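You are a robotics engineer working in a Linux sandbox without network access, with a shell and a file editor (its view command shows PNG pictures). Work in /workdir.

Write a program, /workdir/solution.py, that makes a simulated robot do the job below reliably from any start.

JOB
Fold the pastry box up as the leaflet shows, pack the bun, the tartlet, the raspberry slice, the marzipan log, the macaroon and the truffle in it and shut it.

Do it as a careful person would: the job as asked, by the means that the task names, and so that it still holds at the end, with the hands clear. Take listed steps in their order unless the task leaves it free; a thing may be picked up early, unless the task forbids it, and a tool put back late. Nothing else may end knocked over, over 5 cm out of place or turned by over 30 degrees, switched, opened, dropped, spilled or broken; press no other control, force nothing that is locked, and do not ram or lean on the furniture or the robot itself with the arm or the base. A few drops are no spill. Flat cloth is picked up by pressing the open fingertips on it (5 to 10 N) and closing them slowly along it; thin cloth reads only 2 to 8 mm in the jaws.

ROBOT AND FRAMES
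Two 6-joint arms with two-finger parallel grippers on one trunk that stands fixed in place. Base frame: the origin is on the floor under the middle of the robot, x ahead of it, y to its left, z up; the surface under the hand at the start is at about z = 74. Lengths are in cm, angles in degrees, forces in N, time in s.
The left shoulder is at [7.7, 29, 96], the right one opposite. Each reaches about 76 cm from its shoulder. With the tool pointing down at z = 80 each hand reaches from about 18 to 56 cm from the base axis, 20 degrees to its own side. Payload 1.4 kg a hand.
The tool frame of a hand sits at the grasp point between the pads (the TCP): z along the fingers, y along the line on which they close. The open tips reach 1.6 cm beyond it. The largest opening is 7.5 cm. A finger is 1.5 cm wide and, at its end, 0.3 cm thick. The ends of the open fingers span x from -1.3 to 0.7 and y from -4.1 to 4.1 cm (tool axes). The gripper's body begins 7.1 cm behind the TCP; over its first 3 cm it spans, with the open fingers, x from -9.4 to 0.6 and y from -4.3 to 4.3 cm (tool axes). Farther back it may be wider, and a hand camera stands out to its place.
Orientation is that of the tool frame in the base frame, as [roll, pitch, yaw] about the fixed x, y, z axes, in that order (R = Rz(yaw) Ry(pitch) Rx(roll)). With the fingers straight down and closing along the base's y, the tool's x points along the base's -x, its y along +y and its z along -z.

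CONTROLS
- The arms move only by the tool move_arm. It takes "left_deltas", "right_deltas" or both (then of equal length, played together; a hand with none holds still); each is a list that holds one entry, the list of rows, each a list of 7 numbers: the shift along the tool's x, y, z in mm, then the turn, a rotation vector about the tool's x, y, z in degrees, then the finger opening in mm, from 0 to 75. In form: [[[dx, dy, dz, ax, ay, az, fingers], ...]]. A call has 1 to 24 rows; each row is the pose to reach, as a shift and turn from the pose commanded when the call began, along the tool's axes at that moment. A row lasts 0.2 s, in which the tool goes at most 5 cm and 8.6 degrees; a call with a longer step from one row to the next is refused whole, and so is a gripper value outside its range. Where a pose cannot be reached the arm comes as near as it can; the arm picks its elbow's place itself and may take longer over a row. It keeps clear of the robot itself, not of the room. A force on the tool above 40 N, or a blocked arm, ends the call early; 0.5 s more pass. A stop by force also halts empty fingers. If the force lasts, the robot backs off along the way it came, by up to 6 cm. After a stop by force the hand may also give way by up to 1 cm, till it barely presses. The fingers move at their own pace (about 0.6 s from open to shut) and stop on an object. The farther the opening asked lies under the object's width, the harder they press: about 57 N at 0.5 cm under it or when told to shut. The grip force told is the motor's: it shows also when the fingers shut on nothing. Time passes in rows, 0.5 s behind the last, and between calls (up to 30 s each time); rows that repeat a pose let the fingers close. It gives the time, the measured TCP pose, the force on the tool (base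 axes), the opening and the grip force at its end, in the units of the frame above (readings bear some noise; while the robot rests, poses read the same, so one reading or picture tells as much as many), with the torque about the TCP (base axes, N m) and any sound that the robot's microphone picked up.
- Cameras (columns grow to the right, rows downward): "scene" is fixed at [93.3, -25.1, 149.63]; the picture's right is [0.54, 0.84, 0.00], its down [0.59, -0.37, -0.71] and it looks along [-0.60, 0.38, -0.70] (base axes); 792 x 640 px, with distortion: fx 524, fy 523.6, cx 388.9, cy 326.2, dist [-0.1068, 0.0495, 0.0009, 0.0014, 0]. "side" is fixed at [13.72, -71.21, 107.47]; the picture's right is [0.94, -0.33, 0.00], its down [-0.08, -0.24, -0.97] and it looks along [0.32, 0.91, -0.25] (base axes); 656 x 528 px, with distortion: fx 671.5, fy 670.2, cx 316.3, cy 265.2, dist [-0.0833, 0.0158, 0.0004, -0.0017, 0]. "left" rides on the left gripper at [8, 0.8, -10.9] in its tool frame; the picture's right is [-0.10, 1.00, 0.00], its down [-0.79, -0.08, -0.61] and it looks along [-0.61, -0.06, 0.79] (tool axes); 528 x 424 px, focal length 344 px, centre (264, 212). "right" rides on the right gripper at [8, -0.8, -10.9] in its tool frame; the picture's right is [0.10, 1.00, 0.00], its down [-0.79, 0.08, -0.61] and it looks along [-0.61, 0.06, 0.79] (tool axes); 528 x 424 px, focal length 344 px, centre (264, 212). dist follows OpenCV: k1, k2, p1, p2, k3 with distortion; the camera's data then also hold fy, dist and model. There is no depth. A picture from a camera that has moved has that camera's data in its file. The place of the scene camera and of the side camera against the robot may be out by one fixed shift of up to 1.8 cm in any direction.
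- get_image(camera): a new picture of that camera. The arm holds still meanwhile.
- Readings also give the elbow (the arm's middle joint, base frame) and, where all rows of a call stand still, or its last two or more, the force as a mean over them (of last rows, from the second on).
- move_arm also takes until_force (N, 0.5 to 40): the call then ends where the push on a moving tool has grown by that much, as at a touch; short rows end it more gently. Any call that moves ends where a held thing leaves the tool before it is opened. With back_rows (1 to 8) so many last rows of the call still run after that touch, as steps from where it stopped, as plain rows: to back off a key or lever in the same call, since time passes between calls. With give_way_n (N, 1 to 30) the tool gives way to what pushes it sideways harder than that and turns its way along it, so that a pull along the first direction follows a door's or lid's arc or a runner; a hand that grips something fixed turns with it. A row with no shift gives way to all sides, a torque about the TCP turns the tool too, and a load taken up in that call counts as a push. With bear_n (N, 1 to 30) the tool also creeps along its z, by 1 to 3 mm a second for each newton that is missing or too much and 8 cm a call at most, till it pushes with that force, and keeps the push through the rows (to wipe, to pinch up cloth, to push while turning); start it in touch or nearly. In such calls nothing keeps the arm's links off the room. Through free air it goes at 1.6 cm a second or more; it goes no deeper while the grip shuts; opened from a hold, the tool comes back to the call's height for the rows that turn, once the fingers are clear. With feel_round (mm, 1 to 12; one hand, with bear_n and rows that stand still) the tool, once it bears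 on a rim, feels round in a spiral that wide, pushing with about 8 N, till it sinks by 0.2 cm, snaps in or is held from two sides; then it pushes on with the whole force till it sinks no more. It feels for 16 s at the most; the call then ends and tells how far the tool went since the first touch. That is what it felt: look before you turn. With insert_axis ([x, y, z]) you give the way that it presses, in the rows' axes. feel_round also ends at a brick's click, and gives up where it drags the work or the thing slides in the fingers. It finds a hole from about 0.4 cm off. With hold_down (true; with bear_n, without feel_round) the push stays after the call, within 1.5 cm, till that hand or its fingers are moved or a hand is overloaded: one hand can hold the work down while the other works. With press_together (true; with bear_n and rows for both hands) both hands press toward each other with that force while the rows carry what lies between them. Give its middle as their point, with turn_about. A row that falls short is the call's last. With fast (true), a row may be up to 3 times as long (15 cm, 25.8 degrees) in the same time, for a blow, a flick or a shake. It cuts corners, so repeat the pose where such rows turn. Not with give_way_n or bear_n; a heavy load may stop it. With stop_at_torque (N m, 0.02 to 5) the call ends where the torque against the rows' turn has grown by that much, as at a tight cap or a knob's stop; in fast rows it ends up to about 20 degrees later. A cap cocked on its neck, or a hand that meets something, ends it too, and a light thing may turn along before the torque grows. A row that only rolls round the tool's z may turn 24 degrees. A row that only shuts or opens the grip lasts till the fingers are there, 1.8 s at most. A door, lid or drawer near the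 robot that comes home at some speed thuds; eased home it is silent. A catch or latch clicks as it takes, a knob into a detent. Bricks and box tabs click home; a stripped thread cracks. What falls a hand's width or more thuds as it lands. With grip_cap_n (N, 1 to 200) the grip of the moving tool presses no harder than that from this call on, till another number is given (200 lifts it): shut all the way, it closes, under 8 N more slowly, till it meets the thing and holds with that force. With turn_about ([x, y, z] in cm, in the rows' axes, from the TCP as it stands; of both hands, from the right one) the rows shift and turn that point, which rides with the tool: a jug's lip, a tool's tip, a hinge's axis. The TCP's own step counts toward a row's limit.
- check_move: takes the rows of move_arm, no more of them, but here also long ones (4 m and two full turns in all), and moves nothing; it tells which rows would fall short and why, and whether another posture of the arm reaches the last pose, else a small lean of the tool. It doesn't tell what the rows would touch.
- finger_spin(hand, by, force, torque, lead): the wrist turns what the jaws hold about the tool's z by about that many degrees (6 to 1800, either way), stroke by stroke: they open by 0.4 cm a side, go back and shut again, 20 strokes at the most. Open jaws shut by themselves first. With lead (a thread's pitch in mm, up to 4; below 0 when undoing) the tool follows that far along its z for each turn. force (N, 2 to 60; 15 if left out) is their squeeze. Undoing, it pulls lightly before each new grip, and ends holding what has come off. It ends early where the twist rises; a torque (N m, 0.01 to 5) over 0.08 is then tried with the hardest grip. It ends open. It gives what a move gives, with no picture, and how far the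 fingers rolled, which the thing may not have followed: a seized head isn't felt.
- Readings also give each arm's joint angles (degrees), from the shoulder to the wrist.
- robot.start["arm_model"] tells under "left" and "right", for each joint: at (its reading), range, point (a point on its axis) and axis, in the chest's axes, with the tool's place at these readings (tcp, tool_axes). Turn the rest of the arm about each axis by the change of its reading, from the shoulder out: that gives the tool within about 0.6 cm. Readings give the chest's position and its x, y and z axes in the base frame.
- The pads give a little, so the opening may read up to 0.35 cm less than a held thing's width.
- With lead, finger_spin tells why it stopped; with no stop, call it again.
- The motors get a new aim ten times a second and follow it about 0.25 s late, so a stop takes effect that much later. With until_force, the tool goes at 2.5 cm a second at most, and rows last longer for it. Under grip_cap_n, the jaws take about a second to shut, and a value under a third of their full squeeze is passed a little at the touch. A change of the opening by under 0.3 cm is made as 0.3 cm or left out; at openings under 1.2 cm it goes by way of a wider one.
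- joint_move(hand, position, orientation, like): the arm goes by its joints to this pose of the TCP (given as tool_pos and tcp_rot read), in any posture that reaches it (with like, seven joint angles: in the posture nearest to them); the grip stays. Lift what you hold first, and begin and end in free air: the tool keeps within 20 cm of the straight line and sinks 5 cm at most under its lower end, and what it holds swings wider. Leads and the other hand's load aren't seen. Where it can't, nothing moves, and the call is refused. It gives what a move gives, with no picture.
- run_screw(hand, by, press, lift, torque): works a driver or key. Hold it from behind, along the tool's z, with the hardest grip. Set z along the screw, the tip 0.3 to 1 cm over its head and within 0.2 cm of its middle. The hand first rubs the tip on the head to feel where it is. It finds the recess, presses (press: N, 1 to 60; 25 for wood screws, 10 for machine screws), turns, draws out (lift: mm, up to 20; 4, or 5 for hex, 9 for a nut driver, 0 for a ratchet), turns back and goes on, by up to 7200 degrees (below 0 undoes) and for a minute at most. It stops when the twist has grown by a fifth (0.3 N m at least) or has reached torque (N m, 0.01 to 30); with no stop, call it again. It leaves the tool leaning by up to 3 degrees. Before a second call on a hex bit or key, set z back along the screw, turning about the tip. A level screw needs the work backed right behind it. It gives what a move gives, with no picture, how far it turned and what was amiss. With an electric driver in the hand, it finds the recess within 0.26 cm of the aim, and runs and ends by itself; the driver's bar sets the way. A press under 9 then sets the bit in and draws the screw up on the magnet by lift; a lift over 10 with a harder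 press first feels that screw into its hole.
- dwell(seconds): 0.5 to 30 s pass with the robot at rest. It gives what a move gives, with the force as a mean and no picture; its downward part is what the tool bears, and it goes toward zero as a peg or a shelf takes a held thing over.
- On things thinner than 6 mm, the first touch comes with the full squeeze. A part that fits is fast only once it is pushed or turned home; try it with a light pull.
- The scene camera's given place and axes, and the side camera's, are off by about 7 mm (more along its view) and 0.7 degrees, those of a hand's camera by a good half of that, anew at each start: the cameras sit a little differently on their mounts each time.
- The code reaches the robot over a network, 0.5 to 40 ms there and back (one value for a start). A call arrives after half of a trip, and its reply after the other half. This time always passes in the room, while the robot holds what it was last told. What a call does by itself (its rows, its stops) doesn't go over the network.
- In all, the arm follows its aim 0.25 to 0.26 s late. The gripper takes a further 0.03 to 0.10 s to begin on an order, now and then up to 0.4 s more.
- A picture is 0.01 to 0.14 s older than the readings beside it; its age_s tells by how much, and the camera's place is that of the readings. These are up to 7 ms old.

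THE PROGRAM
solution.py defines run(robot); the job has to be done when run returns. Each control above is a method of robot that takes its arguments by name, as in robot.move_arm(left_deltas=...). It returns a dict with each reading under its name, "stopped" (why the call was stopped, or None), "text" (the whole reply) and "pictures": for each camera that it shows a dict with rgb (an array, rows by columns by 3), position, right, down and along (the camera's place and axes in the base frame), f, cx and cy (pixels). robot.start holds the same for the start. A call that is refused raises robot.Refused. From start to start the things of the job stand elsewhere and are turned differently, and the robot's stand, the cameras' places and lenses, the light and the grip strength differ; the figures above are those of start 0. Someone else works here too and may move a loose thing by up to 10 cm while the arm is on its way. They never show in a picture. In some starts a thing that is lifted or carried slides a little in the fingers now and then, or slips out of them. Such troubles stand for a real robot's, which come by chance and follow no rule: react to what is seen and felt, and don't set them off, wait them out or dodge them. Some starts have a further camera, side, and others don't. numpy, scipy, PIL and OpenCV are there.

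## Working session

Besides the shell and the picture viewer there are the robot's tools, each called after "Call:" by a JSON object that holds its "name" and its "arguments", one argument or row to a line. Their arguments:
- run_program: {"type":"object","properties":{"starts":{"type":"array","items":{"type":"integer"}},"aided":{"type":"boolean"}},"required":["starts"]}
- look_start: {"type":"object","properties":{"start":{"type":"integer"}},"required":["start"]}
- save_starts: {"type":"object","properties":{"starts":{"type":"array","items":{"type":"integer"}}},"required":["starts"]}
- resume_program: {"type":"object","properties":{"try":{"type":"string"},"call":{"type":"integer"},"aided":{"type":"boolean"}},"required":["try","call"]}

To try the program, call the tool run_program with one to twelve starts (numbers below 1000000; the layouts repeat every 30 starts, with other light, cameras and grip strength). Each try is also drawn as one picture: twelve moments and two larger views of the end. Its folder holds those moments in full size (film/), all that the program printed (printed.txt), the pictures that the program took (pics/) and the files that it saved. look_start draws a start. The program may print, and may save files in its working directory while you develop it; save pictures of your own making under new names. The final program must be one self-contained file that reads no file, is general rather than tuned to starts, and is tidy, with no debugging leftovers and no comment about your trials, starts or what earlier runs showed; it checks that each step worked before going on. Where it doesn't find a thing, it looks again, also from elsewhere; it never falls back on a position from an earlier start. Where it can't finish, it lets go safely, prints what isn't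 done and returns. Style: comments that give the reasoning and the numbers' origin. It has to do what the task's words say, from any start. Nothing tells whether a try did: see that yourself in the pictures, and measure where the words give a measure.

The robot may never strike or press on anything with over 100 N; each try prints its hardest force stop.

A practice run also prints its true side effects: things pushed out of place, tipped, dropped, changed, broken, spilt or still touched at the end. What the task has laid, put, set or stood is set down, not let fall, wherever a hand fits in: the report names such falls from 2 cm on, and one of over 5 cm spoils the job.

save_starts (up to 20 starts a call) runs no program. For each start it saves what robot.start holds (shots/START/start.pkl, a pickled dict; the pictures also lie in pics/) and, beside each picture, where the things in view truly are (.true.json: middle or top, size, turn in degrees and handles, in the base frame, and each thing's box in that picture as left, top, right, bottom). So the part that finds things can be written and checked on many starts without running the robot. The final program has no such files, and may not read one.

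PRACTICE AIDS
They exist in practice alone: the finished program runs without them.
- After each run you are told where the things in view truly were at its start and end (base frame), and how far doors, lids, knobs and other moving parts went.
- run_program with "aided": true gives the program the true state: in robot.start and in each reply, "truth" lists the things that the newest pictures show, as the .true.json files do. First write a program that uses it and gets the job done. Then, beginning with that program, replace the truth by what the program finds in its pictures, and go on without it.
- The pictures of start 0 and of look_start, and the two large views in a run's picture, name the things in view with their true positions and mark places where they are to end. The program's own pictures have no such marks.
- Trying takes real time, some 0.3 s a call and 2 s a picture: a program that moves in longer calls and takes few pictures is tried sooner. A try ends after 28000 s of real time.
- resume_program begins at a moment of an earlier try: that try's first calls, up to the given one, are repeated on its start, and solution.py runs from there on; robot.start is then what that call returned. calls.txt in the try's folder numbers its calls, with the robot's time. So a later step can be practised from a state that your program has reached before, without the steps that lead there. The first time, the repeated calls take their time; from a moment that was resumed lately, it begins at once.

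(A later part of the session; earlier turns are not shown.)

```bash
cd /workdir; head -c 29000 src/55_fold.py
```

```text
# ----------------------------------------------------------------------------------------- folding

# All poses from here on are in the box's frame.  A crease that is held for some seconds keeps about
# 0.62 of its angle beyond the first 6 degrees, so each fold goes far past its aim.
FREE_GRIP = 200                  # the cap that lifts the cap
FLIPS = (1, -1)                  # the two ways round in which a hand can close across a line
SKEWS = (0, 12, 22, 30)          # leaning about the closing line adds to the reach


def rest_after(angle):
    return 0.62 * (angle - 6)


def sink(press):
    """How far below the surface the tips read under a press: the pads and the links give."""
    return 0.2 + 0.022 * press


class Hinge(namedtuple("Hinge", "point out flip skew", defaults=(0,))):
    """Poses about a crease.  The flat flap lies along `out` from `point`; the hand closes across the
    crease, with its outer finger on the flap's side."""

    def step(self, u, z, roll, opening, anchor=0.0, press=0.0, share=None):
        """The hand rolled so that its outer finger rises.  The point that lies u outward of the crease
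        and z above it is the inner tip (anchor -1), the outer one (1) or between; `share` says the same
        of where the hand presses down."""
        out = np.array(self.out, float)
        R = turn(np.cross(out, UP), roll) @ pointing_down(self.flip * out)
        half = self.flip * R[:, 1] * opening / 2
        tip = self.point + u * out + z * UP - anchor * half - 0.65 * sin(self.skew) * R[:, 2]
        at = tip + (anchor if share is None else share) * half * (1 + 0.4 / max(opening, 2))
        return Step(tip, R @ turn(Y, -self.skew), opening, -press * UP, at)

    def gripping(self, angle, opening, depth=1.3, press=0.0):
        """The hand lined up with the flap at this angle, its tips `depth` from the crease."""
        return self.step(depth * cos(angle), depth * sin(angle), angle - 90, opening, press=press)._replace(at=np.array(self.point))


def hovering(step):
    return step._replace(tip=np.r_[step.tip[:2], max(step.tip[2], 7.5 + abs(step.R[2, 1]) * step.opening / 2)], force=None)


# Flaps that lie on the table: where the hand works on the crease, the way out, and the flap's length.
FLAPS = {
    "left side": ((-9.15, 0, 0), (-1, 0, 0), 4.8), "right side": ((9.15, 0, 0), (1, 0, 0), 4.8),
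    "left lid wing": ((-8.67, 22, 0), (-1, 0, 0), 3.96), "right lid wing": ((8.67, 22, 0), (1, 0, 0), 3.96),
    "lid flap": ((0, 28.3, 0), (0, 1, 0), 3.97), "wall top": ((0, -12.96, 0), (0, -1, 0), 5.37),
}


def hinges(name):
    """At the wall top the fingers' plates have to pass between the ears, so they are set in the middle."""
    point, out, _ = FLAPS[name]
    return [Hinge(tuple(point + (2.3 * flip * X if name == "wall top" else 0 * X)), out, flip) for flip in FLIPS]


def pinch_step(hinge, inside, roll, opening, press=22, share=-1.0, inward=5):
    """The inner tip presses on the card, `inside` the crease.  Its friction and the arm's inward push
    bear the squeeze."""
    step = hinge.step(-inside, HALF_CARD - sink(press) + 0.3 * sin(max(roll, 0)), roll, opening, -1, press, share)
    return step._replace(force=step.force - inward * np.array(hinge.out))


def pinch_poses(hinge, length):
    landing = pinch_step(hinge, 6.8 - length, 0, 7.5)
    return [hovering(landing), landing, pinch_step(hinge, 1.5, 26, length + 1.5)]


def pinch_up(job, hinge, length, angle, jams):
    """Lifts a flap off the table.  The inner tip holds the blank down inside the crease, the outer one
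    squeezes on the flap's edge, and the hand rolls about the inner one.  The squeeze is too light to
    buckle the card."""
    arm, level = job.left, -2.3                           # the inner tip stands on card, the outer on the table
    reach, shut, top, squeeze = length * cos(angle), length - 0.7, 28, 11
    inside = min(6.8 - reach, 2.4)
    wide, snug = inside + reach + 0.7, inside + reach + 0.1
    job.approach(arm, hinge.step(-inside, max(1.2, length * sin(angle) + 0.6), level, wide, -1))
    # The fingers close under a light press only: under the full one they judder and jam.  Even the last
    # bit of the way may jam them, so after each jam the press is less.
    firm = 22 - 4 * (jams % 3)
    job.act(arm, [hinge.step(-inside, 0, level, wide, -1), pinch_step(hinge, inside, -3, wide, 7, -0.3, 0)], 0.2)
    job.act(arm, [pinch_step(hinge, inside, -3, snug, 7, -0.3, 0)] * 2 + [pinch_step(hinge, inside, -3, snug, firm, -0.7, 0)], 0.25)
    job.act(arm, [pinch_step(hinge, inside, -3, snug, firm, -0.7, squeeze - 6)._replace(opening=shut)] * 4, 0.3, grip_cap_n=squeeze)
    for roll in np.linspace(0, top, 4)[1:]:
        inside = max(arm.opening - length + 0.1, 0)
        steps = [pinch_step(hinge, inside, roll, arm.opening, press, inward=press + squeeze - 28) for press in range(22, 15, -1)]
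        steps = [step for step in steps if job.fits(arm, step, 2) and arm.strain(job.box.step(step)) < 0.9]
        if not steps:
            break
        job.act(arm, [steps[0]._replace(opening=shut)], 0.15, grip_cap_n=squeeze)
        job.wait(5 if roll == top else 1.5)
    # The press goes first: opening under it would wedge the inner tip into the table.
    job.act(arm, [hinge.step(-inside, 0.1, roll, arm.opening, -1)._replace(opening=shut)], 0.4)
    job.act(arm, [hinge.step(-inside, 0.8, roll, min(arm.opening + 1.5, 7.5), -1), hinge.step(-inside, 2.5, 10, 7.5, -1), hinge.step(-inside, 7, 0, 7.5, -1)],
            grip_cap_n=FREE_GRIP)


def overfold_poses(hinge, length, top):
    return [hinge.step(length + 1.5, 2, -12, 5, 1), hinge.gripping(78, 0), hinge.gripping(top, 0, press=6), hinge.gripping(90, 4, 8)]


def overfold(job, hinge, length, angle, top, least=1.2):
    """Takes a raised flap by its faces, the tips `least` from the crease, and folds it to `top`.
    Pressing down at the crease keeps the rest of the box from tipping up."""
    arm = job.left
    lean = next((a for a in np.arange(np.clip(70 - angle, 0, 25), 0, -2) if job.fits(arm, hinge.step(length + 1, 3, -a, 5, 1))), 0)
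    # The outer tip goes as far under the flap as it can without touching the table, where it would jam.
    u, z = length * cos(angle), length * sin(angle)
    overlap = min(z / cos(lean) - 0.25, length - least)
    u, z = u - overlap * sin(lean), z - overlap * cos(lean) - 0.2
    opening = min(overlap * np.tan(np.radians(abs(90 - lean - angle))) + 2.6, 7)
    outside = lambda gap, back: hinge.step(u + gap + back * sin(lean), z + back * cos(lean), -lean, opening, 1)
    job.approach(arm, outside(0.9, overlap + 1))
    job.act(arm, [outside(0.9, 0.3), outside(0, 0)], 0.3)
    # The shutting fingers draw the flap into line with them, and the blank slides to suit.
    job.box.place[:2] += (job.box.R @ hinge.out)[:2] * (u - z * np.tan(np.radians(lean)) - opening / 2 / cos(lean))
    depth = length - overlap
    job.act(arm, [hinge.gripping(90 - lean, 0, (z + opening / 2 * sin(lean)) / cos(lean))] * 2 + [hinge.gripping(90 - lean, 0, depth)] * 3)
    if arm.opening < 0.08:                                # card reads 0.2
        raise Trouble("the fingers missed a flap")
    hold = 8
    if overlap < 2:
        top, hold = min(top, 105), 3                      # too little in hand for the full fold
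    top = next((a for a in range(top, 70, -1) if job.fits(arm, hinge.gripping(a, 0, depth), 1)), 70)
    job.act(arm, [hinge.gripping(a, 0, depth, press=6) for a in np.linspace(90 - lean, top, 6)], 0.5)
    job.wait(hold)
    loose = max(rest_after(top) + 10, 90 - lean)
    job.act(arm, [hinge.gripping(a, 0, depth, press=3) for a in np.linspace(top, loose, 4)]
            + [hinge.gripping(loose, 4, depth)] * 2 + [hinge.gripping(loose, 4, length + 1.5), hinge.gripping(90, 4, 8)])


def flatten_step(hinge, length, angle, z, press=0.0, wider=0.0):
    """The hand astride a flap, the inner tip standing a flap's length inside the crease and the outer
    pad on the flap's back."""
    inside, roll = length + 0.1, np.clip(angle - 80, 3, 28)
    if angle > 90 + roll:
        opening = (HALF_CARD * (1 + cos(angle)) + inside * sin(angle)) / sin(angle - roll)
    else:
        opening = inside * cos(roll) + length * cos(angle - roll) + HALF_CARD
    return hinge.step(-inside - press * roll / 860, z, roll, min(opening + wider, 7.5), -1, press)


def flatten_poses(hinge, length):
    return [flatten_step(hinge, length, 75, 7, 0, 1.2), flatten_step(hinge, length, 160, 0, 16)]


def flatten(job, hinge, length, angle, top=160):
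    """Squeezes a standing flap down further than a hand that holds it could lean.  It gets within about
    8 degrees of `top`."""
    at, low = lambda *a: flatten_step(hinge, length, *a), HALF_CARD - sink(16) + 0.1
    job.approach(job.left, at(angle, 6, 0, 1.2))
    job.act(job.left, [at(angle, 1, 0, 1.2), at(angle, 0.2, 0, 1.2), at(angle, low, 16, 1.2), at(angle, low, 16, 0.6)], 0.3)
    job.act(job.left, [at(a, low, 16) for a in np.repeat(np.linspace(angle, top, 12), 2)], 0.3)
    job.wait(8)
    job.act(job.left, [at(top, 0.2)] * 2 + [at(a, 0.5) for a in np.linspace(top, 90, 5)] + [at(90, 1, 0, 1), at(90, 7, 0, 1)], 0.5)


def holding(flip, skew, y, roll, press):
    """Shut fingertips that press the box on the table, or hover 2 cm over that spot.  The fingers'
    plates are set in the middle of the box, where they pass between the ears."""
    return Hinge((flip * (2.3 - 0.1 * skew), y, 0), (0, -1, 0), flip, skew).step(0, HALF_CARD - sink(press) if press else 2, roll, 0, 0, press)


def hold_need(arm, *spot):
    return Need(arm, {(flip, skew, *spot): [hovering(holding(flip, skew, *spot, 0)), holding(flip, skew, *spot, 17)]
                      for skew in SKEWS for flip in FLIPS})


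def hold_down(job, arm, way, check=True):
    job.approach(arm, holding(*way, 0), check)
    press = next((press for press in range(17, 8, -1) if arm.strain(job.box.step(holding(*way, press))) < 0.8), 8)
    job.act(arm, [holding(*way, 4), holding(*way, press)], 0.25)


def let_go(job, arm, way):
    job.act(arm, [holding(*way, 0), hovering(holding(*way, 0))], 0.4)


# The ears: the corner that each turns about, and how far it is folded.  They come to rest square: one
# that overhangs the crease of the front or back wall would be lifted by that wall as it rises.
EARS = {"right back ear": (1, 1, 153), "left back ear": (-1, 1, 153), "left front ear": (-1, -1, 150), "right front ear": (1, -1, 150)}


def ear_step(name, flip, angle, opening, z=2.6):
    """The grip is far enough out for the fingers' plates to pass over the side wall."""
    sx, sy, _ = EARS[name]
    along = turn(UP, angle * sx * sy) @ (sy * Y)
    return Step(np.array([9.15 * sx, 7.82 * sy, z]) + along * (3.4 if flip > 0 else 4.8), pointing_down(flip * np.cross(UP, along)), opening)


def ear_need(arm, name):
    return Need(arm, {flip: [ear_step(name, flip, 0, 3, 7.5)] + [ear_step(name, flip, a, 0) for a in np.linspace(0, EARS[name][2] - 6, 6)]
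                      for flip in FLIPS})


def fold_ear(job, name, flip):
    arm, angle, at = job.left, job.box.angles[name], lambda *a: ear_step(name, flip, *a)
    job.approach(arm, at(angle, 3.4, 6.5))
    job.act(arm, [at(angle, 3.4)] + [at(angle, 0)] * 4, 0.5)
    if arm.opening < 0.08:
        raise Trouble(f"the fingers missed the {name}")
    top = next((a for a in range(EARS[name][2], 90, -2) if job.fits(arm, at(a, 0), 1)), 90)
    job.act(arm, [at(a, 0) for a in np.linspace(angle, top, 22)])
    job.wait(8)
    rest = job.box.angles[name] = rest_after(top)
    job.act(arm, [at(a, 0) for a in np.linspace(top, rest, 8)] + [at(rest, 2.5)] * 3 + [at(rest, 2.5, 8)])


# ---------------------------------------------------------------------------------- the front wall

# The wall top and the inner wall, creased beforehand, stand up from the front wall like a hook.  The
# left hand holds the base down.  The right one raises the wall against the ears with its outer
# finger, and closes the other over the hook to push it down inside, till its tabs click into the base.

def forward(angle):
    """The direction of a front panel that is folded this far from flat."""
    return np.array([0, -cos(angle), sin(angle)])


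def hook_step(way, front, angle, opening, depth=2.6, force=0.0):
    step = Hinge(-8.15 * Y + 4.81 * forward(front), (0, -1, 0), *way).gripping(angle, opening, depth)
    return step._replace(force=force * forward(front + 90), at=step.tip)


def scoop_step(way, y, z, lean, opening, inward=0.0, down=0.0):
    """The outer tip at (y, z)."""
    return Hinge((0, 0, 0), (0, -1, 0), *way).step(-y, z, -lean, opening, 1, 0, 0)._replace(force=inward * Y - down * UP)


def under_flap(crease, length, lean, opening, angle, push=0.0):
    """The outer tip 1.3 cm past a front panel's edge, whichever of the two touches first."""
    _, y, z = crease * Y + length * forward(angle) + HALF_CARD * forward(angle - 90) - 1.3 * forward(max(angle, 90 - lean))
    return y, max(z, 0.3), lean, opening, push * sin(angle), -push * cos(angle)


def under_hook(*args):
    return under_flap(-12.96, 5.37, 48, 2, *args)


def under_wall(*args):
    return under_flap(-8.15, 4.81, 40, 7.5, *args)


def tipping(hinge, angle, pitch, opening, depth=2.5):
    """A grip on a side wall, with the base tipped up about the back wall's crease."""
    step, R = hinge.gripping(angle, opening, depth), turn(X, -pitch)
    return step._replace(tip=8.15 * Y + R @ (step.tip - 8.15 * Y), R=R @ step.R)


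def scoop_needs(job):
    poses = lambda way: [scoop_step(way, -22, 6, 48, 4.5), scoop_step(way, -22, 0.8, 48, 4.5), scoop_step(way, *under_hook(98))]
    return [Need(job.left, {grip: [tipping(*grip, 0, 3, 6.5), tipping(*grip, 7, 0)] for grip in job.handles((0,))}),
            hold_need(job.left, -11.2, 24),
            Need(job.right, {(flip, skew): poses((flip, skew)) for skew in SKEWS for flip in FLIPS})]


def scoop_hook(job, grip, hold, way):
    """The left hand tips the box onto a fingertip of the right one, and presses the front wall down again.
    That finger then pushes the inner wall up.  A push on its end bends the crease that is farther from
    there; a grip on its faces would bend the nearer one, which has to stay straight."""
    left, right, start, at = job.left, job.right, max(job.hook(), 20), lambda *a: scoop_step(way, *a)
    job.approach(right, at(-22, 0.9, 48, 4.5))
    job.take_side(*grip)
    job.act(left, [tipping(*grip, 7, 0)], 0.3)
    job.act(right, [at(under_hook(start)[0] + 0.3, under_hook(start)[1] - 0.1, 48, 4.5)], 0.25)
    job.act(left, [tipping(*grip, 5, 0)] + [tipping(*grip, 5, 3)] * 3 + [tipping(*grip, 5, 3, 8)], 0.5)
    hold_down(job, left, hold, check=False)
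    job.act(right, [at(*under_hook(a, 4)) for a in np.linspace(start, 98, 9)], 0.12)
    job.wait(5)
    job.act(right, [at(*under_hook(a)) for a in (80, 60, 45)] + [at(-19, 4, 48, 2), at(-19.5, 7, 48, 2)], 0.4)


def on_wall(front, push):
    """The outer tip low on the wall, so that the inner one can come down far enough later."""
    _, y, z = -8.15 * Y + 2.2 * forward(front) + HALF_CARD * forward(front - 90)
    return y, z, np.interp(front, (50, 90), (46, 58)), 7.5, push * sin(front), -push * cos(front) / 2


def tucking(top, inner, inward, down):
    """The outer tip on the upright wall and the inner one 3.9 cm along the inner wall."""
    _, y, z = 0.68 * forward(90 + top) + 3.9 * forward(90 + top + inner) + HALF_CARD * forward(top + inner) + [0, 0.15, 4.81]
    rise = max(z - 2.2, 0)
    return -8.3, z - rise, np.degrees(np.arctan2(rise, y)), np.hypot(rise, y), inward, down


def front_need(arm):
    def poses(way):
        return [hook_step(way, 0, 62, 4, 7), hook_step(way, 0, 62, 0), hook_step(way, 58, 90, 0), scoop_step(way, -14.5, 0.8, 40, 7.5),
                scoop_step(way, *on_wall(90, 0)), scoop_step(way, -8.3, 1, 0, 2.4), scoop_step(way, -9, 7, 0, 4)]
    return Need(arm, {(flip, skew): poses((flip, skew)) for skew in SKEWS for flip in FLIPS})


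def lift_front(job, way, top=58):
    """Draws the front wall up by its hook, till it rests high enough for a fingertip to go under it."""
    arm, front, hook = job.right, job.box.angles["front wall"], job.hook()
    at = lambda *a, **k: hook_step(way, *a, **k)
    angle = min(front + hook, 90)
    job.approach(arm, at(front, angle, 4, 7))
    job.act(arm, [at(front, angle, 4)] + [at(front, angle, 0)] * 4)
    if arm.opening < 0.08:
        raise Trouble("the fingers missed the inner wall")
    job.act(arm, [at(a, min(a + hook, 90), 0, force=4) for a in np.linspace(front, top, 6)], 0.3)
    job.wait(5)
    rest = rest_after(top)
    job.act(arm, [at(rest, 90, 0)] + [at(rest, 90, 4)] * 2 + [at(rest, 85, 4, 7)])


def raise_front(job, way):
    """Pushes the front wall upright once.  It springs back to about 52 degrees."""
    arm, front, at = job.right, job.box.angles["front wall"], lambda *a: scoop_step(way, *a)
    y, z = under_wall(front, 0)[:2]
    job.approach(arm, at(y - 3, z + 4, 40, 7.5))
    job.act(arm, [at(y - 2.2, z + 1, 40, 7.5), at(y - 1.7, z - 0.2, 40, 7.5)], 0.4)
    job.act(arm, [at(y, z - 0.1, 40, 7.5)], 0.2)
    job.act(arm, [at(*under_wall(a, 5)) for a in np.linspace(front, 90, 5)[1:]], 0.12)
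    job.wait(4)
    job.act(arm, [at(*under_wall(a, 0)) for a in (80, 65, 50)] + [at(-13.5, 3.5, 40, 7.5), at(-14, 6, 40, 7.5)], 0.4)


def tuck_front(job, way):
    """Pushes the wall upright and the inner wall down inside it.  The hand ends astride both."""
    arm, front, hook, at = job.right, job.box.angles["front wall"], job.hook(), lambda *a: scoop_step(way, *a)
    y, z = on_wall(front, 0)[:2]
    job.approach(arm, at(y - 4, z + 3, 46, 7.5))
    job.act(arm, [at(y - 2, z, 46, 7.5)], 0.4)
    job.act(arm, [at(*on_wall(a, 4)) for a in np.linspace(front, 90, 3)], 0.2)
    # The push on the hook helps to hold the wall up, so the outer tip pushes lightly: each degree past
    # upright levers the ears 8 degrees inward, under the hook.  Easing off once lets them spring back.
    # The hook pushes back with 1 N for every 5.5 degrees that it is bent from where it rests.
    stages = [(50, 0, 4), (90, 0, 3), (90, 15, 3), (75, 0, 3), (90, 0, 4), (90, 20, 5), (90, 40, 5), (90, 55, 4), (90, 67, 3)]
    path = [on_wall(90, 4)] + [tucking(top, inner, inward, np.clip((top + inner - max(hook, 58)) / 5.5, 0, 11))
                               for top, inner, inward in stages if hook < 80 or top + inner > hook - 5]
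    for a, b in zip(path, path[1:]):
        job.act(arm, [at(*stage) for stage in np.linspace(a, b, 6)[1:]], 0.3)


def lock_front(job, way):
    arm, at = job.right, lambda *a: scoop_step(way, *a)
    squeezing = lambda z, down: at(-8.3, z, 0, 1, 0, down)._replace(opening=0)
    astride = [at(-9.3, 7, 0, 6), at(-9.3, 1.8, 0, 6)]
    if job.hook() < 145:
        tuck_front(job, way)
    else:
        job.approach(arm, astride[0])
        job.act(arm, astride, 0.3)
    job.heard = ""
    for again in (True, False):
        # The full squeeze brings the tabs over their slots, and a light one, sliding down, draws them in.
        job.act(arm, [at(-8.3, 1.8, 0, 2.3)] * 2 + [squeezing(1.8, 0)] * 6)
        if not 0.7 < arm.opening < 1.1:                   # the two walls with an ear between them read 0.85
            break
        job.act(arm, [squeezing(1.8, 0)] * 3, grip_cap_n=8)
        job.act(arm, [squeezing(1.2, 6)] + [squeezing(0.7, 12)] * 6 + [squeezing(1, 3)], 0.15, grip_cap_n=8)
        job.act(arm, [at(-9, 1.9, 0, 2.4)] * 3 + [at(-9, 7, 0, 2.4), at(-7.6, 7, 36, 0)], 0.4, grip_cap_n=FREE_GRIP)
        # The backs of the fingers press the rim's inner edge down, which takes the tabs home.
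        job.act(arm, [at(-6.8, 5.5, 36, 0)] + [at(-6.8, 4.5, 36, 0, 0, 5)] * 8 + [at(-7.6, 7, 36, 0)], 0.2)
        if "click" in job.heard or not again:
            return
        job.act(arm, astride, 0.3)
    job.act(arm, [at(-9.5, 1.9, 0, 6)] * 3 + [at(-9.5, 6.5, 10, 6)], 0.4)


# ----------------------------------------------------------------------- the back wall and the lid

def backward(angle):
    return np.array([0, cos(angle), sin(angle)])


def flap_step(flip, back, opening, depth=2.0):
    """A grip on the lid's flap, with the back wall and the lid raised as one by `back`."""
    return Hinge(8.15 * Y + 20.15 * backward(back), (0, 1, 0), flip).gripping(min(82 + back, 138), opening, depth)


def push_step(skew, angle, along, slope, gap=0.0):
    """Shut fingertips, pointing down at `slope`, `along` cm up the outside of the lid, which stands at
    `angle` to the table.  The back wall takes 0.82 of that angle until it is upright.  While the lid is
    flatter than the fingers' backs (20 degrees), its end rests on them."""
    off = HALF_CARD + 0.3 + gap + (15.35 - along) * np.tan(np.radians(max(slope + 20 - angle, 0)))
    z = unit(skew * X - backward(slope))
    x = unit(-X + z * z[0])
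    return Step(8.15 * Y + 4.8 * backward(min(0.82 * angle, 90)) + along * backward(angle) + off * backward(angle - 90),
                np.column_stack([x, np.cross(z, x), z]), 0)


def behind_lid(skew, angle):
    """The first poses of a push: over the lid's end, under it, and by its outside."""
    _, y, z = 8.15 * Y + 4.8 * backward(0.82 * angle) + 15.35 * backward(angle)
    near = push_step(skew, angle, 13, 40, 0.5)
    return [push_step(skew, angle, 13, 70)._replace(tip=np.array([0, y + 3.7, z + 7])),
            near._replace(tip=np.array([0, y + 2, max(near.tip[2], 4)])), near]


def raising_step(skew, angle):
    return push_step(skew, angle, np.interp(angle, (65, 90), (13, 12)), np.interp(angle, (40, 115), (40, 60)))


def shutting_step(skew, angle):
    return push_step(skew, angle, np.interp(angle, (55, 100), (12, 9)), np.interp(angle, (55, 160), (42, 60)))


def tucker_step(way, y, z):
    return Hinge((0, 0, 0), (0, -1, 0), *way).step(-y, z, -45, 0)


def lid_needs(job):
    """What the left hand needs to lift the lid by its flap and to push it, and the right one to hold the
    base and to guide the flap in."""
    pushes = lambda skew: behind_lid(skew, 18) + [raising_step(skew, 115)] + [shutting_step(skew, a) for a in (100, 160, 192)]
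    return [Need(job.left, {flip: [flap_step(flip, 0, 4, 6)] + [flap_step(flip, back, 0) for back in (0, 30, 60)] for flip in FLIPS}),
            Need(job.left, {skew: pushes(skew) for skew in (0.5, 0.4, 0.6, 0.3, 0.7)}),
            hold_need(job.right, -2.5, -22),
            Need(job.right, {(flip, skew): [tucker_step((flip, skew), *p) for p in ((-10, 4), (-6.4, 6.9))] for skew in SKEWS for flip in FLIPS})]


def lift_lid(job, flip):
    """Lifts the lid by its flap, till it rests high enough for the fingers to go under it."""
    arm, back, at = job.left, job.box.angles["back wall"], lambda *a: flap_step(flip, *a)
    job.approach(arm, at(back, 4, 6))
    job.act(arm, [at(back, 4)] + [at(back, 0)] * 4)
    if arm.opening < 0.08:
        raise Trouble("the fingers missed the lid's flap")
    top = next((a for a in range(65, 40, -1) if job.fits(arm, at(a, 0), 1)), 40)
    job.act(arm, [at(a, 0) for a in np.linspace(back, top, 12)], 0.5)
    job.wait(5)
    job.act(arm, [at(a, 0) for a in np.linspace(top, 37, 6)] + [at(37, 4)] * 2 + [at(37, 4, 7)])
    job.box.angles["back wall"] = 20


def get_behind_lid(job, skew):
    over, *under = behind_lid(skew, job.lid())
    job.approach(job.left, over)
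    job.act(job.left, under, 0.5)


def leave_lid(job, skew, angle):
    over, under, _ = behind_lid(skew, angle)
    job.act(job.left, [under._replace(tip=under.tip + Y), over._replace(tip=over.tip + Y)], 0.5)


def raise_back(job, skew):
    start = job.lid()
    get_behind_lid(job, skew)
    job.box.angles.update({"back wall": 43, "lid": 8})
    job.act(job.left, [raising_step(skew, a) for a in np.linspace(start, 115, 14)], 0.3)
    job.wait(6)
    job.act(job.left, [raising_step(skew, a) for a in np.linspace(115, 45, 8)], 0.5)
    leave_lid(job, skew, 45)


def on_flap(angle):
    """Where the fingertips meet the lid's flap, 3 cm from its crease, when it is folded this far and the
    lid stands 20 degrees open."""
    _, y, z = 8.05 * Y + 4.8 * UP + 15.35 * backward(160) + 3 * backward(160 + angle) + 0.4 * backward(70 + angle)
    return y, z


def shut_lid(job, skew, way):
    """The left hand pushes the lid over, which trails it by 5 degrees.  The right one stops the box from
    sliding, and then holds the flap in while its edge comes down past the front wall."""
    left, right = job.left, job.right
    pushing, tucker = lambda *angles: [shutting_step(skew, a) for a in angles], lambda *point: tucker_step(way, *point)
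    job.approach(right, tucker(-10.5, 4.5))
    job.act(right, [tucker(-8.6, 3.8)], 0.15)
    start = job.lid()
    if start < 140:
        get_behind_lid(job, skew)
    else:
        job.approach(left, push_step(skew, start, 9, 60, 3))
    job.box.angles.update({"back wall": 52, "lid": 52})   # where it springs back to if it isn't held
    job.act(left, pushing(*np.linspace(start, 156, 18)), 0.25)
    job.act(left, pushing(160, 164), 0.15)
    job.act(right, [tucker(-11.5, 5), tucker(-11.5, 9.5)], 0.3)
    job.act(right, [tucker(*on_flap(a)) for a in range(35, 126, 15)], 0.15)
    job.act(left, pushing(*np.linspace(164, 175, 8)), 0.3,
            along=[job.box.step(tucker(*point)) for point in np.linspace(on_flap(125), (-6.3, 5.7), 8)])
    # A flap that stands on the wall holds the hand 1.2 cm up; pushing on would bend it out.
    if (left.pose()[0] - job.box.step(*pushing(175)).tip)[2] > 0.95:
        job.act(left, pushing(168, 156), 0.15)
        job.act(right, [tucker(-14, 6)])
        job.act(left, pushing(*np.linspace(156, 100, 10)), 0.3)
        return job.act(left, [push_step(skew, 100, 9, 50, 4), push_step(skew, 100, 21, 50, 4)], 0.4)
    job.act(left, pushing(179), 0.15)
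    job.act(right, [tucker(-9.5, 6.5)], 0.15)
    job.act(left, pushing(185, 192), 0.15)
    job.wait(8)
    job.act(left, pushing(185, 178), 0.15)
    job.act(right, [tucker(-14, 9)])
    job.act(left, [push_step(skew, 178, 9, 60, 5)], 0.15)
```

```bash
cd /workdir; tail -c +29001 src/55_fold.py; cat src/60_pastry.py src/65_pack.py
```

```text
# ------------------------------------------------------------------------------------ the pastries

def circle(radius, z, step=20):
    return np.array([(radius * cos(a), radius * sin(a), z) for a in range(0, 360, step)])


# A pastry has points that span its shape, patches of points with the colours that they may show, and
# points round it, all from the middle of its foot with x along it.  A colour is log brightness (less
# the board's), log(red / green) and log(green / blue).
Pastry = namedtuple("Pastry", "width slot shape patches ring")


def round_pastry(slot, profile, colours, *patches):
    radius, top = np.max(profile, 0)
    skin = np.r_[circle(0.55 * radius, top - 0.15, 45), circle(0.82 * radius, 1.5, 30)]
    return Pastry(2 * radius, slot, np.concatenate([circle(*ring) for ring in profile]), [(skin, colours), *patches],
                  circle(radius + 0.5, 0, 24))


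def long_pastry(slot, section, colours, ends):
    """5.4 cm long, with the given cross section."""
    half, top = section.max(0)[:2]
    rows = lambda *xs: grid(xs, np.array([-0.75, -0.25, 0.25, 0.75]) * half, [0.85 * top])
    ring = np.r_[grid((-2.2, -1.1, 0, 1.1, 2.2), (-half - 0.55, half + 0.55), [0]), grid((-3.3, 3.3), (-1, 0, 1), [0])]
    return Pastry(2 * half, slot, np.array([(x, y, z) for x in (-2.7, 2.7) for y, z, _ in section]),
                  [(rows(-1.3, -0.45, 0.45, 1.3), colours), (rows(-2.4, -2, 2, 2.4), ends)], ring)


# Second colours are those in shade or in glare.
CRUST, ICING, CUSTARD = [(.42, .28, .58), (0, .3, .7)], [(.8, .05, .08)], [(.55, .15, 1.2), (.75, .1, .65)]
PINK, GREEN, ALMOND = [(.85, .3, -.07), (.9, .17, -.03)], [(.58, -.15, .49)], [(.62, .15, .33)]
CHOCOLATE, GLAZE = [(-.25, .29, .28)], [(-.35, .31, .32), (.25, .07, .1)]
# The slots leave a finger's room between the pastries, and keep them clear of the lid's wings and flap.
PASTRIES = {
    "bun": round_pastry((-4.3, 3), [(2.2, 0), (2.5, .5), (2.4, 1.2), (1.7, 1.8), (.9, 2)], CRUST, (circle(0.35, 2, 60), ICING)),
    "tartlet": round_pastry((-4.3, -3.1), [(2.1, 0), (2.5, 1.6)], CUSTARD),
    "raspberry slice": long_pastry((0.9, -3), grid((-1.6, 1.6), (0, 1.8), [0]), PINK, PINK),
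    "marzipan log": long_pastry((0.6, 3.4), (circle(1, 0, 30) + Y) * [1.3, 1.1, 0], GREEN, GLAZE),
    "macaroon": round_pastry((5.2, 2), [(1.9, 0), (1.9, .9), (1.4, 1.7), (.5, 2.2)], ALMOND),
    "truffle": round_pastry((5.4, -3.3), [(1.1, 0), (1.65, .7), (1.55, 1.4), (.7, 2.1)], CHOCOLATE),
}
LONG = "raspberry slice", "marzipan log"
BOARD_TOP = TABLE + 0.8
# What a pastry may lie on: the board, the table and the box's floor.
GROUNDS = np.array([(0, .17, .33), (.72, .08, .14), (-.1, .21, .43)])
LEVELS = np.array([BOARD_TOP, TABLE, TABLE + 2 * HALF_CARD])
SHADE = np.array([-0.5, 0, 0.05])
SURE = 0.19                      # pastries mostly score 0.3 to 0.7, and other things under 0.17


def points_of(name, place):
    """A pastry's shape at a place: x, y, z of its foot, and yaw."""
    return place[:3] + PASTRIES[name].shape @ turn(UP, place[3]).T


def like(seen, colours):
    """How well each row of pixels matches one of the colours, 0 to 1."""
    colours = np.float32(colours)[:, None, None]
    return np.exp(-0.5 * (((seen - colours) / ([0.3, 0.055, 0.08] + abs(colours) * [0, 0.05, 0.22])) ** 2).sum(-1).min(0)).mean(1)


def ring_round(view, name, places):
    """Pixels just outside the pastry's outline: by its foot on the camera's side, and by its top beyond."""
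    ring, sight = PASTRIES[name].ring @ rotations(UP, -places[:, 3]), (places[:, None, :3] - view.eye) * [1, 1, 0]
    beyond = (ring * sight).sum(2, keepdims=True) / np.linalg.norm(sight, axis=2, keepdims=True)
    return view.project(places[:, None, :3] + ring + np.clip(0.9 + beyond / 2, 0, 1.8) * UP)


def ground_of(rings):
    """The darker part of each ring, but for the darkest: at the board's edge that is still the board."""
    count = rings.shape[1]
    return np.take_along_axis(rings, rings[..., :1].argsort(1)[:, count // 4:count // 2 + 1], 1).mean(1)


def likeness(view, name, places, box):
    """For each ground and place, 0 to 1: how much more the top than what lies round it is coloured like
    that pastry.  What lies round it also tells the light, and something of the camera's cast."""
    points, colours = zip(*PASTRIES[name].patches)
    pixels = [ring_round(view, name, places)] + [view.project(places[:, None, :3] + p @ rotations(UP, -places[:, 3])) for p in points]
    clear = sample(view.free, np.concatenate(pixels, 1)).mean(1) ** 2
    ring, *skins = (sample(view.colours, uv) for uv in pixels)
    boxed, round_it, scores = box.holds(places[:, :3]), ground_of(ring), []
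    for ground, odds in zip(GROUNDS, (~boxed, 0.7 * ~boxed, boxed)):          # the board is likelier than the table
        cast = ((round_it - ground) * [1, 0.4, 0.4])[:, None]
        gains = [like(skin - cast, colour) - (colour is not ICING) * like(ring - cast, colour[:1]) for skin, colour in zip(skins, colours)]
        fitting = np.exp(-0.5 * (((round_it - ground)[:, 1:] / [0.12, 0.25]) ** 2).sum(1))
        scores.append(odds * clear * fitting * np.minimum(0.6 * gains[0] + 0.4 * gains[-1], 2 * gains[0]))
    return np.array(scores)


def outline_evidence(view, name, place, uv, normals, reach):
    """How much each pixel within reach along each normal looks like a pastry's edge: a sharp change of
    colour with ground outside it, be that in the light, in the pastry's shade, or the table beyond."""
    ring = ring_round(view, name, place[None])
    ground = np.median(sample(view.colours, ring)[0][np.argsort(-sample(view.free, ring)[0], kind="stable")[:11]], 0)
    lines = uv[:, None] + np.arange(-reach - 2, reach + 3)[None, :, None] * normals[:, None]
    colours, free = sample(view.colours, lines), sample(view.free, lines)
    inside, outside = colours[:, :-4], colours[:, 4:]
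    apart = lambda a, b: (((a - b) / [0.2, 0.05, 0.12]) ** 2).sum(-1)
    off = lambda a: np.min([apart(a, ground + other) for other in (0, SHADE / 2, SHADE, GROUNDS[1] - GROUNDS[0])], 0)
    strength = np.float32(apart(inside, outside) * (off(inside) > off(outside)) / (1 + (off(outside) / 4) ** 2))
    peak = cv2.dilate(strength, np.ones((1, 7), np.uint8))
    return strength ** 2 / ((1 + peak) * (peak + 1e-6)) * (free[:, 4:] > 0.9), free[:, reach + 2] > 0.9


def fit_pastry(view, name, start):
    """Draws the pastry's outline onto the picture.  Gives its place, and the share of the outline that shows."""
    place, spread = start.copy(), np.array([0.7, 0.7, 0.5, 10])
    scale = view.picture["f"] / np.linalg.norm(place[:3] - view.eye)
    for blur in np.array([0.4, 0.3, 0.25, 0.2, 0.15, 0.12]) * scale:
        hull = cv2.convexHull(np.float32(view.project(points_of(name, place))), returnPoints=False)[:, 0]

        def outline(at):
            corners = view.project(points_of(name, at)[hull])
            sides = np.roll(corners, -1, 0) - corners
            return (corners[:, None] + sides[:, None] * np.arange(0.1, 1, 0.2)[:, None]).reshape(-1, 2), sides.repeat(5, 0) / 5

        uv, sides = outline(place)
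        lengths = np.linalg.norm(sides, axis=1) + 1e-9
        normals = np.c_[sides[:, 1], -sides[:, 0]] / lengths[:, None]
        evidence, free = outline_evidence(view, name, place, uv, normals, int(3 * blur))
        offsets, trust = nearest_line(evidence, blur)
        J = np.array([((outline(place + 0.01 * e)[0] - uv) * normals).sum(1) for e in np.eye(4)]).T / 0.01
        weights = trust * lengths / scale / (2 * blur ** 2)
        place += np.linalg.solve(np.diag(spread ** -2.0) + J.T @ (J * weights[:, None]),
                                 (start - place) / spread ** 2 + J.T @ (weights * offsets)) * [1, 1, 1, name in LONG]
    return place, lengths @ (trust > 0.55) / max(lengths @ free, 0.7 * lengths.sum())


def at_level(view, place, level):
    """One picture tells the line of sight well and the range poorly, so the range is taken from the level."""
    ray = place[:3] + UP - view.eye
    return np.r_[place[:3] + ray * (level - place[2]) / ray[2], place[3]]


def candidates(view, name, spots, box):
    """The three places at these spots that look most like the pastry, each with how sure that is (0 to 1)."""
    long, found = name in LONG, []
    places = np.concatenate([np.c_[spots, np.full(len(spots), yaw)] for yaw in ((0, 60, 120) if long else [0])])
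    scores = likeness(view, name, places, box).max(0) if len(places) else [0]
    while len(found) < 3 and max(scores) > 0.1:
        near = places[scores.argmax()] + grid(*[np.linspace(-1, 1, 9)] * 2, [0], range(0, 180, 6) if long else [0])
        odds = likeness(view, name, near, box)
        ground, best = np.unravel_index(odds.argmax(), odds.shape)
        place, shown = fit_pastry(view, name, at_level(view, near[best], LEVELS[ground]))
        found.append((odds.max() * shown, name, at_level(view, place, LEVELS[ground])))
        scores[np.linalg.norm((places - near[best])[:, :2], axis=1) < 3.5] = 0
    return found


def spots_in_view(view, centre, span, box):
    spots = grid(*[c + np.arange(-span, span, 0.8) for c in centre[:2]], [BOARD_TOP])
    eye, tops = ((points - box.origin) @ box.R for points in (view.eye, spots + 1.5 * UP))
    return spots[(sample(view.free, view.project(spots + UP)[None])[0] > 0.9) & (ray_hits(eye, tops, *placements(box.angles)).min(0) > 1)]


def find_pastries(view, centre, span, box, least=SURE):
    """The places of the pastries that show within span of the centre.  The surest choose first, so that
    none is taken for another."""
    spots, found = spots_in_view(view, centre, span, box), {}
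    for sure, name, place in sorted((c for name in PASTRIES for c in candidates(view, name, spots, box)), key=lambda c: -c[0]):
        if sure > least and name not in found and all(np.linalg.norm((place - other)[:2]) > 3.5 for other in found.values()):
            found[name] = place
    return found


# ----------------------------------------------------------------------------------------- packing

GENTLE_GRIP = 3.5                # half of what dents a pastry, and ten times its weight
EMPTY = 1                        # fingers that read less than this hold no pastry
HOVER = 4.7                      # from here the camera sees a pastry whole, ahead of the fingers
OVER_BOARD, OVER_WALL = 4.3, 6.3  # how high a pastry's foot is carried: 1.3 cm over the others, and over the rim


def grip_step(place, heading, lean, opening, up=0):
    """The fingertips just over a pastry's foot; friction keeps them 0.3 cm higher.  The hand leans outward,
    which adds to its reach and lifts the fingers' slanted edge clear of the walls."""
    R = turn(UP, heading) @ turn(Y, -lean) @ DOWN
    return Step(place[:3] + (0.75 + up) * UP + R @ [0.15, 0, 0.45], R, opening)


def clearance(arm, step, points):
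    """How far the points stay from the wedge of the fingers and from the camera."""
    local = (points - step.tip) @ step.R
    x, y, z = local.T
    wedge = np.max([z, x - 0.7, (1.28 * z - 0.6 - x) / 1.62, -9.4 - x, (abs(y) + 0.36 * z - step.opening / 2 - 0.3) / 1.06, abs(y) - 5], 0)
    return min(wedge.min(), np.linalg.norm(local - arm.camera_place, axis=1).min() - 3)


def slot_of(name):
    return np.array([*PASTRIES[name].slot, HALF_CARD, 90])


def put_need(arm, box, name):
    """The headings and leans in which a hand has room to let go of a pastry in its slot.  The wedge
    is drawn a little large, and a light touch only nudges the box."""
    earlier = list(PASTRIES)[:list(PASTRIES).index(name)]
    points = np.concatenate([box.marks()] + [points_of(other, slot_of(other)) for other in earlier])
    ways = {(90 + off, lean): grip_step(slot_of(name), 90 + off, lean, PASTRIES[name].width + 0.5)
            for off in ((0, -10, 10) if name in LONG else (0, -12, 12, -24, 24)) for lean in (28, 34, 22, 38, 16, 10)}
    room = {way: clearance(arm, step, points) for way, step in ways.items()}
    return Need(arm, {way: [step, hovering(step)] for way, step in ways.items() if room[way] > min(max(room.values()), 0.1) - 0.5})


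def pack_needs(job):
    """The back row is the hardest to reach."""
    return [put_need(job.right, job.box, name) for name, pastry in PASTRIES.items() if pastry.slot[1] > 0]


def choose_grip(job, name, place):
    """How well a pastry can be had (below 0 it can't), and the headings and leans to take it and to put
    it in.  It swivels in the soft grip as it lands, so the two leans may differ; and closing fingers
    turn a long one straight, so they may be set a little askew."""
    arm, box = job.right, job.box
    points = np.concatenate([box.point(box.marks())] + [points_of(*item) for item in job.pastries.items() if item[0] != name])
    ease = lambda *steps: min(min(arm.margin(step.tip, step.R) for step in steps) / 4, 1)
    puts = {way: ease(*map(box.step, steps)) - abs(way[0] - 90) / 200 - abs(way[1] - 26) / 300
            for way, steps in put_need(arm, box, name).ways.items()}
    options = []
    for heading, askew in grid((place[3], place[3] + 180), range(-24, 25, 8)) if name in LONG else grid(range(0, 360, 10), [0]):
        for lean in range(-26, 43, 4):
            step, hover = (grip_step(place, heading + askew, lean, PASTRIES[name].width + 2.2, up) for up in (0, HOVER))
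            worth = ease(step, hover)
            if worth > -1:
                worth = min(worth, clearance(arm, step, points) + 0.4) - abs(askew) / 80 - abs(arm.joints_for(step.tip, step.R)[0][5]) / 2000
                put = max(puts, key=lambda way: puts[way] - abs(way[1] - lean) / 90)
                options.append((worth + puts[put] - abs(put[1] - lean) / 90, worth, (heading + askew, lean), put))
    return max(options)[1:] if options else (-1, None, None)


def pick_up(job, name, way):
    """A last picture from just over the pastry takes out what the calibration leaves.  Gives its place."""
    arm, width, place = job.right, PASTRIES[name].width, job.pastries[name]
    hover = grip_step(place, *way, 7.5, HOVER)
    job.travel(arm, hover, job.height(), grip_cap_n=FREE_GRIP)
    job.settle(arm, hover)
    view = job.view(arm)
    found = find_pastries(view, place, 2.5, job.box, 0.7 * SURE).get(name)
    if found is None or abs(sin(found[3] - place[3])) > 0.5:
        raise Trouble(f"the {name} has been moved")
    # The view is slanted, so along it an error in the hand's height shows as a shift: half of that is believed.
    shift, ahead = at_level(view, found, place[2])[:3] - place[:3], turn(UP, way[0])[:, 0]
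    shift -= np.clip(shift @ ahead / 2, -0.6, 0.6) * ahead
    place = np.r_[place[:3] + shift, found[3]]
    at = lambda opening, up=0: grip_step(place, *way, opening, up)
    wide = min(width + 2.2 + (5.4 * abs(sin(way[0] - place[3])) if name in LONG else 0), 7.5)
    job.move(arm, [at(wide, HOVER), at(wide, 2.5)], 0.4)
    job.settle(arm, at(wide, 2.5))
    job.move(arm, [at(wide)], 0.2)
    job.move(arm, [at(0)], grip_cap_n=GENTLE_GRIP)
    if not width - 1.7 < arm.opening < width + 0.9:       # the pads and the pastry give by up to 1.1 cm
        job.move(arm, [at(wide)] * 4 + [at(wide, HOVER)], 0.3)
        raise Trouble(f"the fingers missed the {name}")
    return place


def carry(job, goal):
    """To over the goal, no higher than need be."""
    arm, steps = job.right, []
    (tip, R), end = arm.pose(), arm.joints_for(goal.tip, goal.R)[0]
    count = int(max(abs(end - arm.joints).max() / 4, np.linalg.norm(goal.tip - tip) / 2)) + 1
    for share in np.linspace(0, 1, count + 1):
        p, R = arm.pose(arm.joints + share * (end - arm.joints))
        near = abs((p - job.box.origin) @ job.box.R)[:2].max() < 14      # half the box, half a pastry, a step and a cm
        steps.append(Step(np.r_[p[:2], TABLE + 0.4 + (OVER_WALL if near else OVER_BOARD)], R, 0))
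    over = goal._replace(tip=np.r_[goal.tip[:2], steps[-1].tip[2]])
    job.move(arm, steps + [over] * 2, 0.6, carrying=True)
    job.settle(arm, over)
    if arm.opening < EMPTY:
        raise Trouble("the pastry has slipped out")


def set_down(job, name, place, way):
    """Shutting the fingers again over it tells whether it has stayed down."""
    arm, at = job.right, lambda opening, up: grip_step(place, *way, opening, up)
    for spare in (0.5, 1.2, 2):
        wide = max(PASTRIES[name].width, arm.opening) + spare
        job.move(arm, [at(0, 1.7), at(0, -0.1)], 0.25, carrying=True)
        job.move(arm, [at(wide, -0.1)] * 4)
        job.move(arm, [at(wide, 2.5), at(wide, OVER_WALL)], 0.25)
        job.move(arm, [at(0, OVER_WALL)])
        if arm.opening < EMPTY:
            break
    job.pastries[name] = place
```

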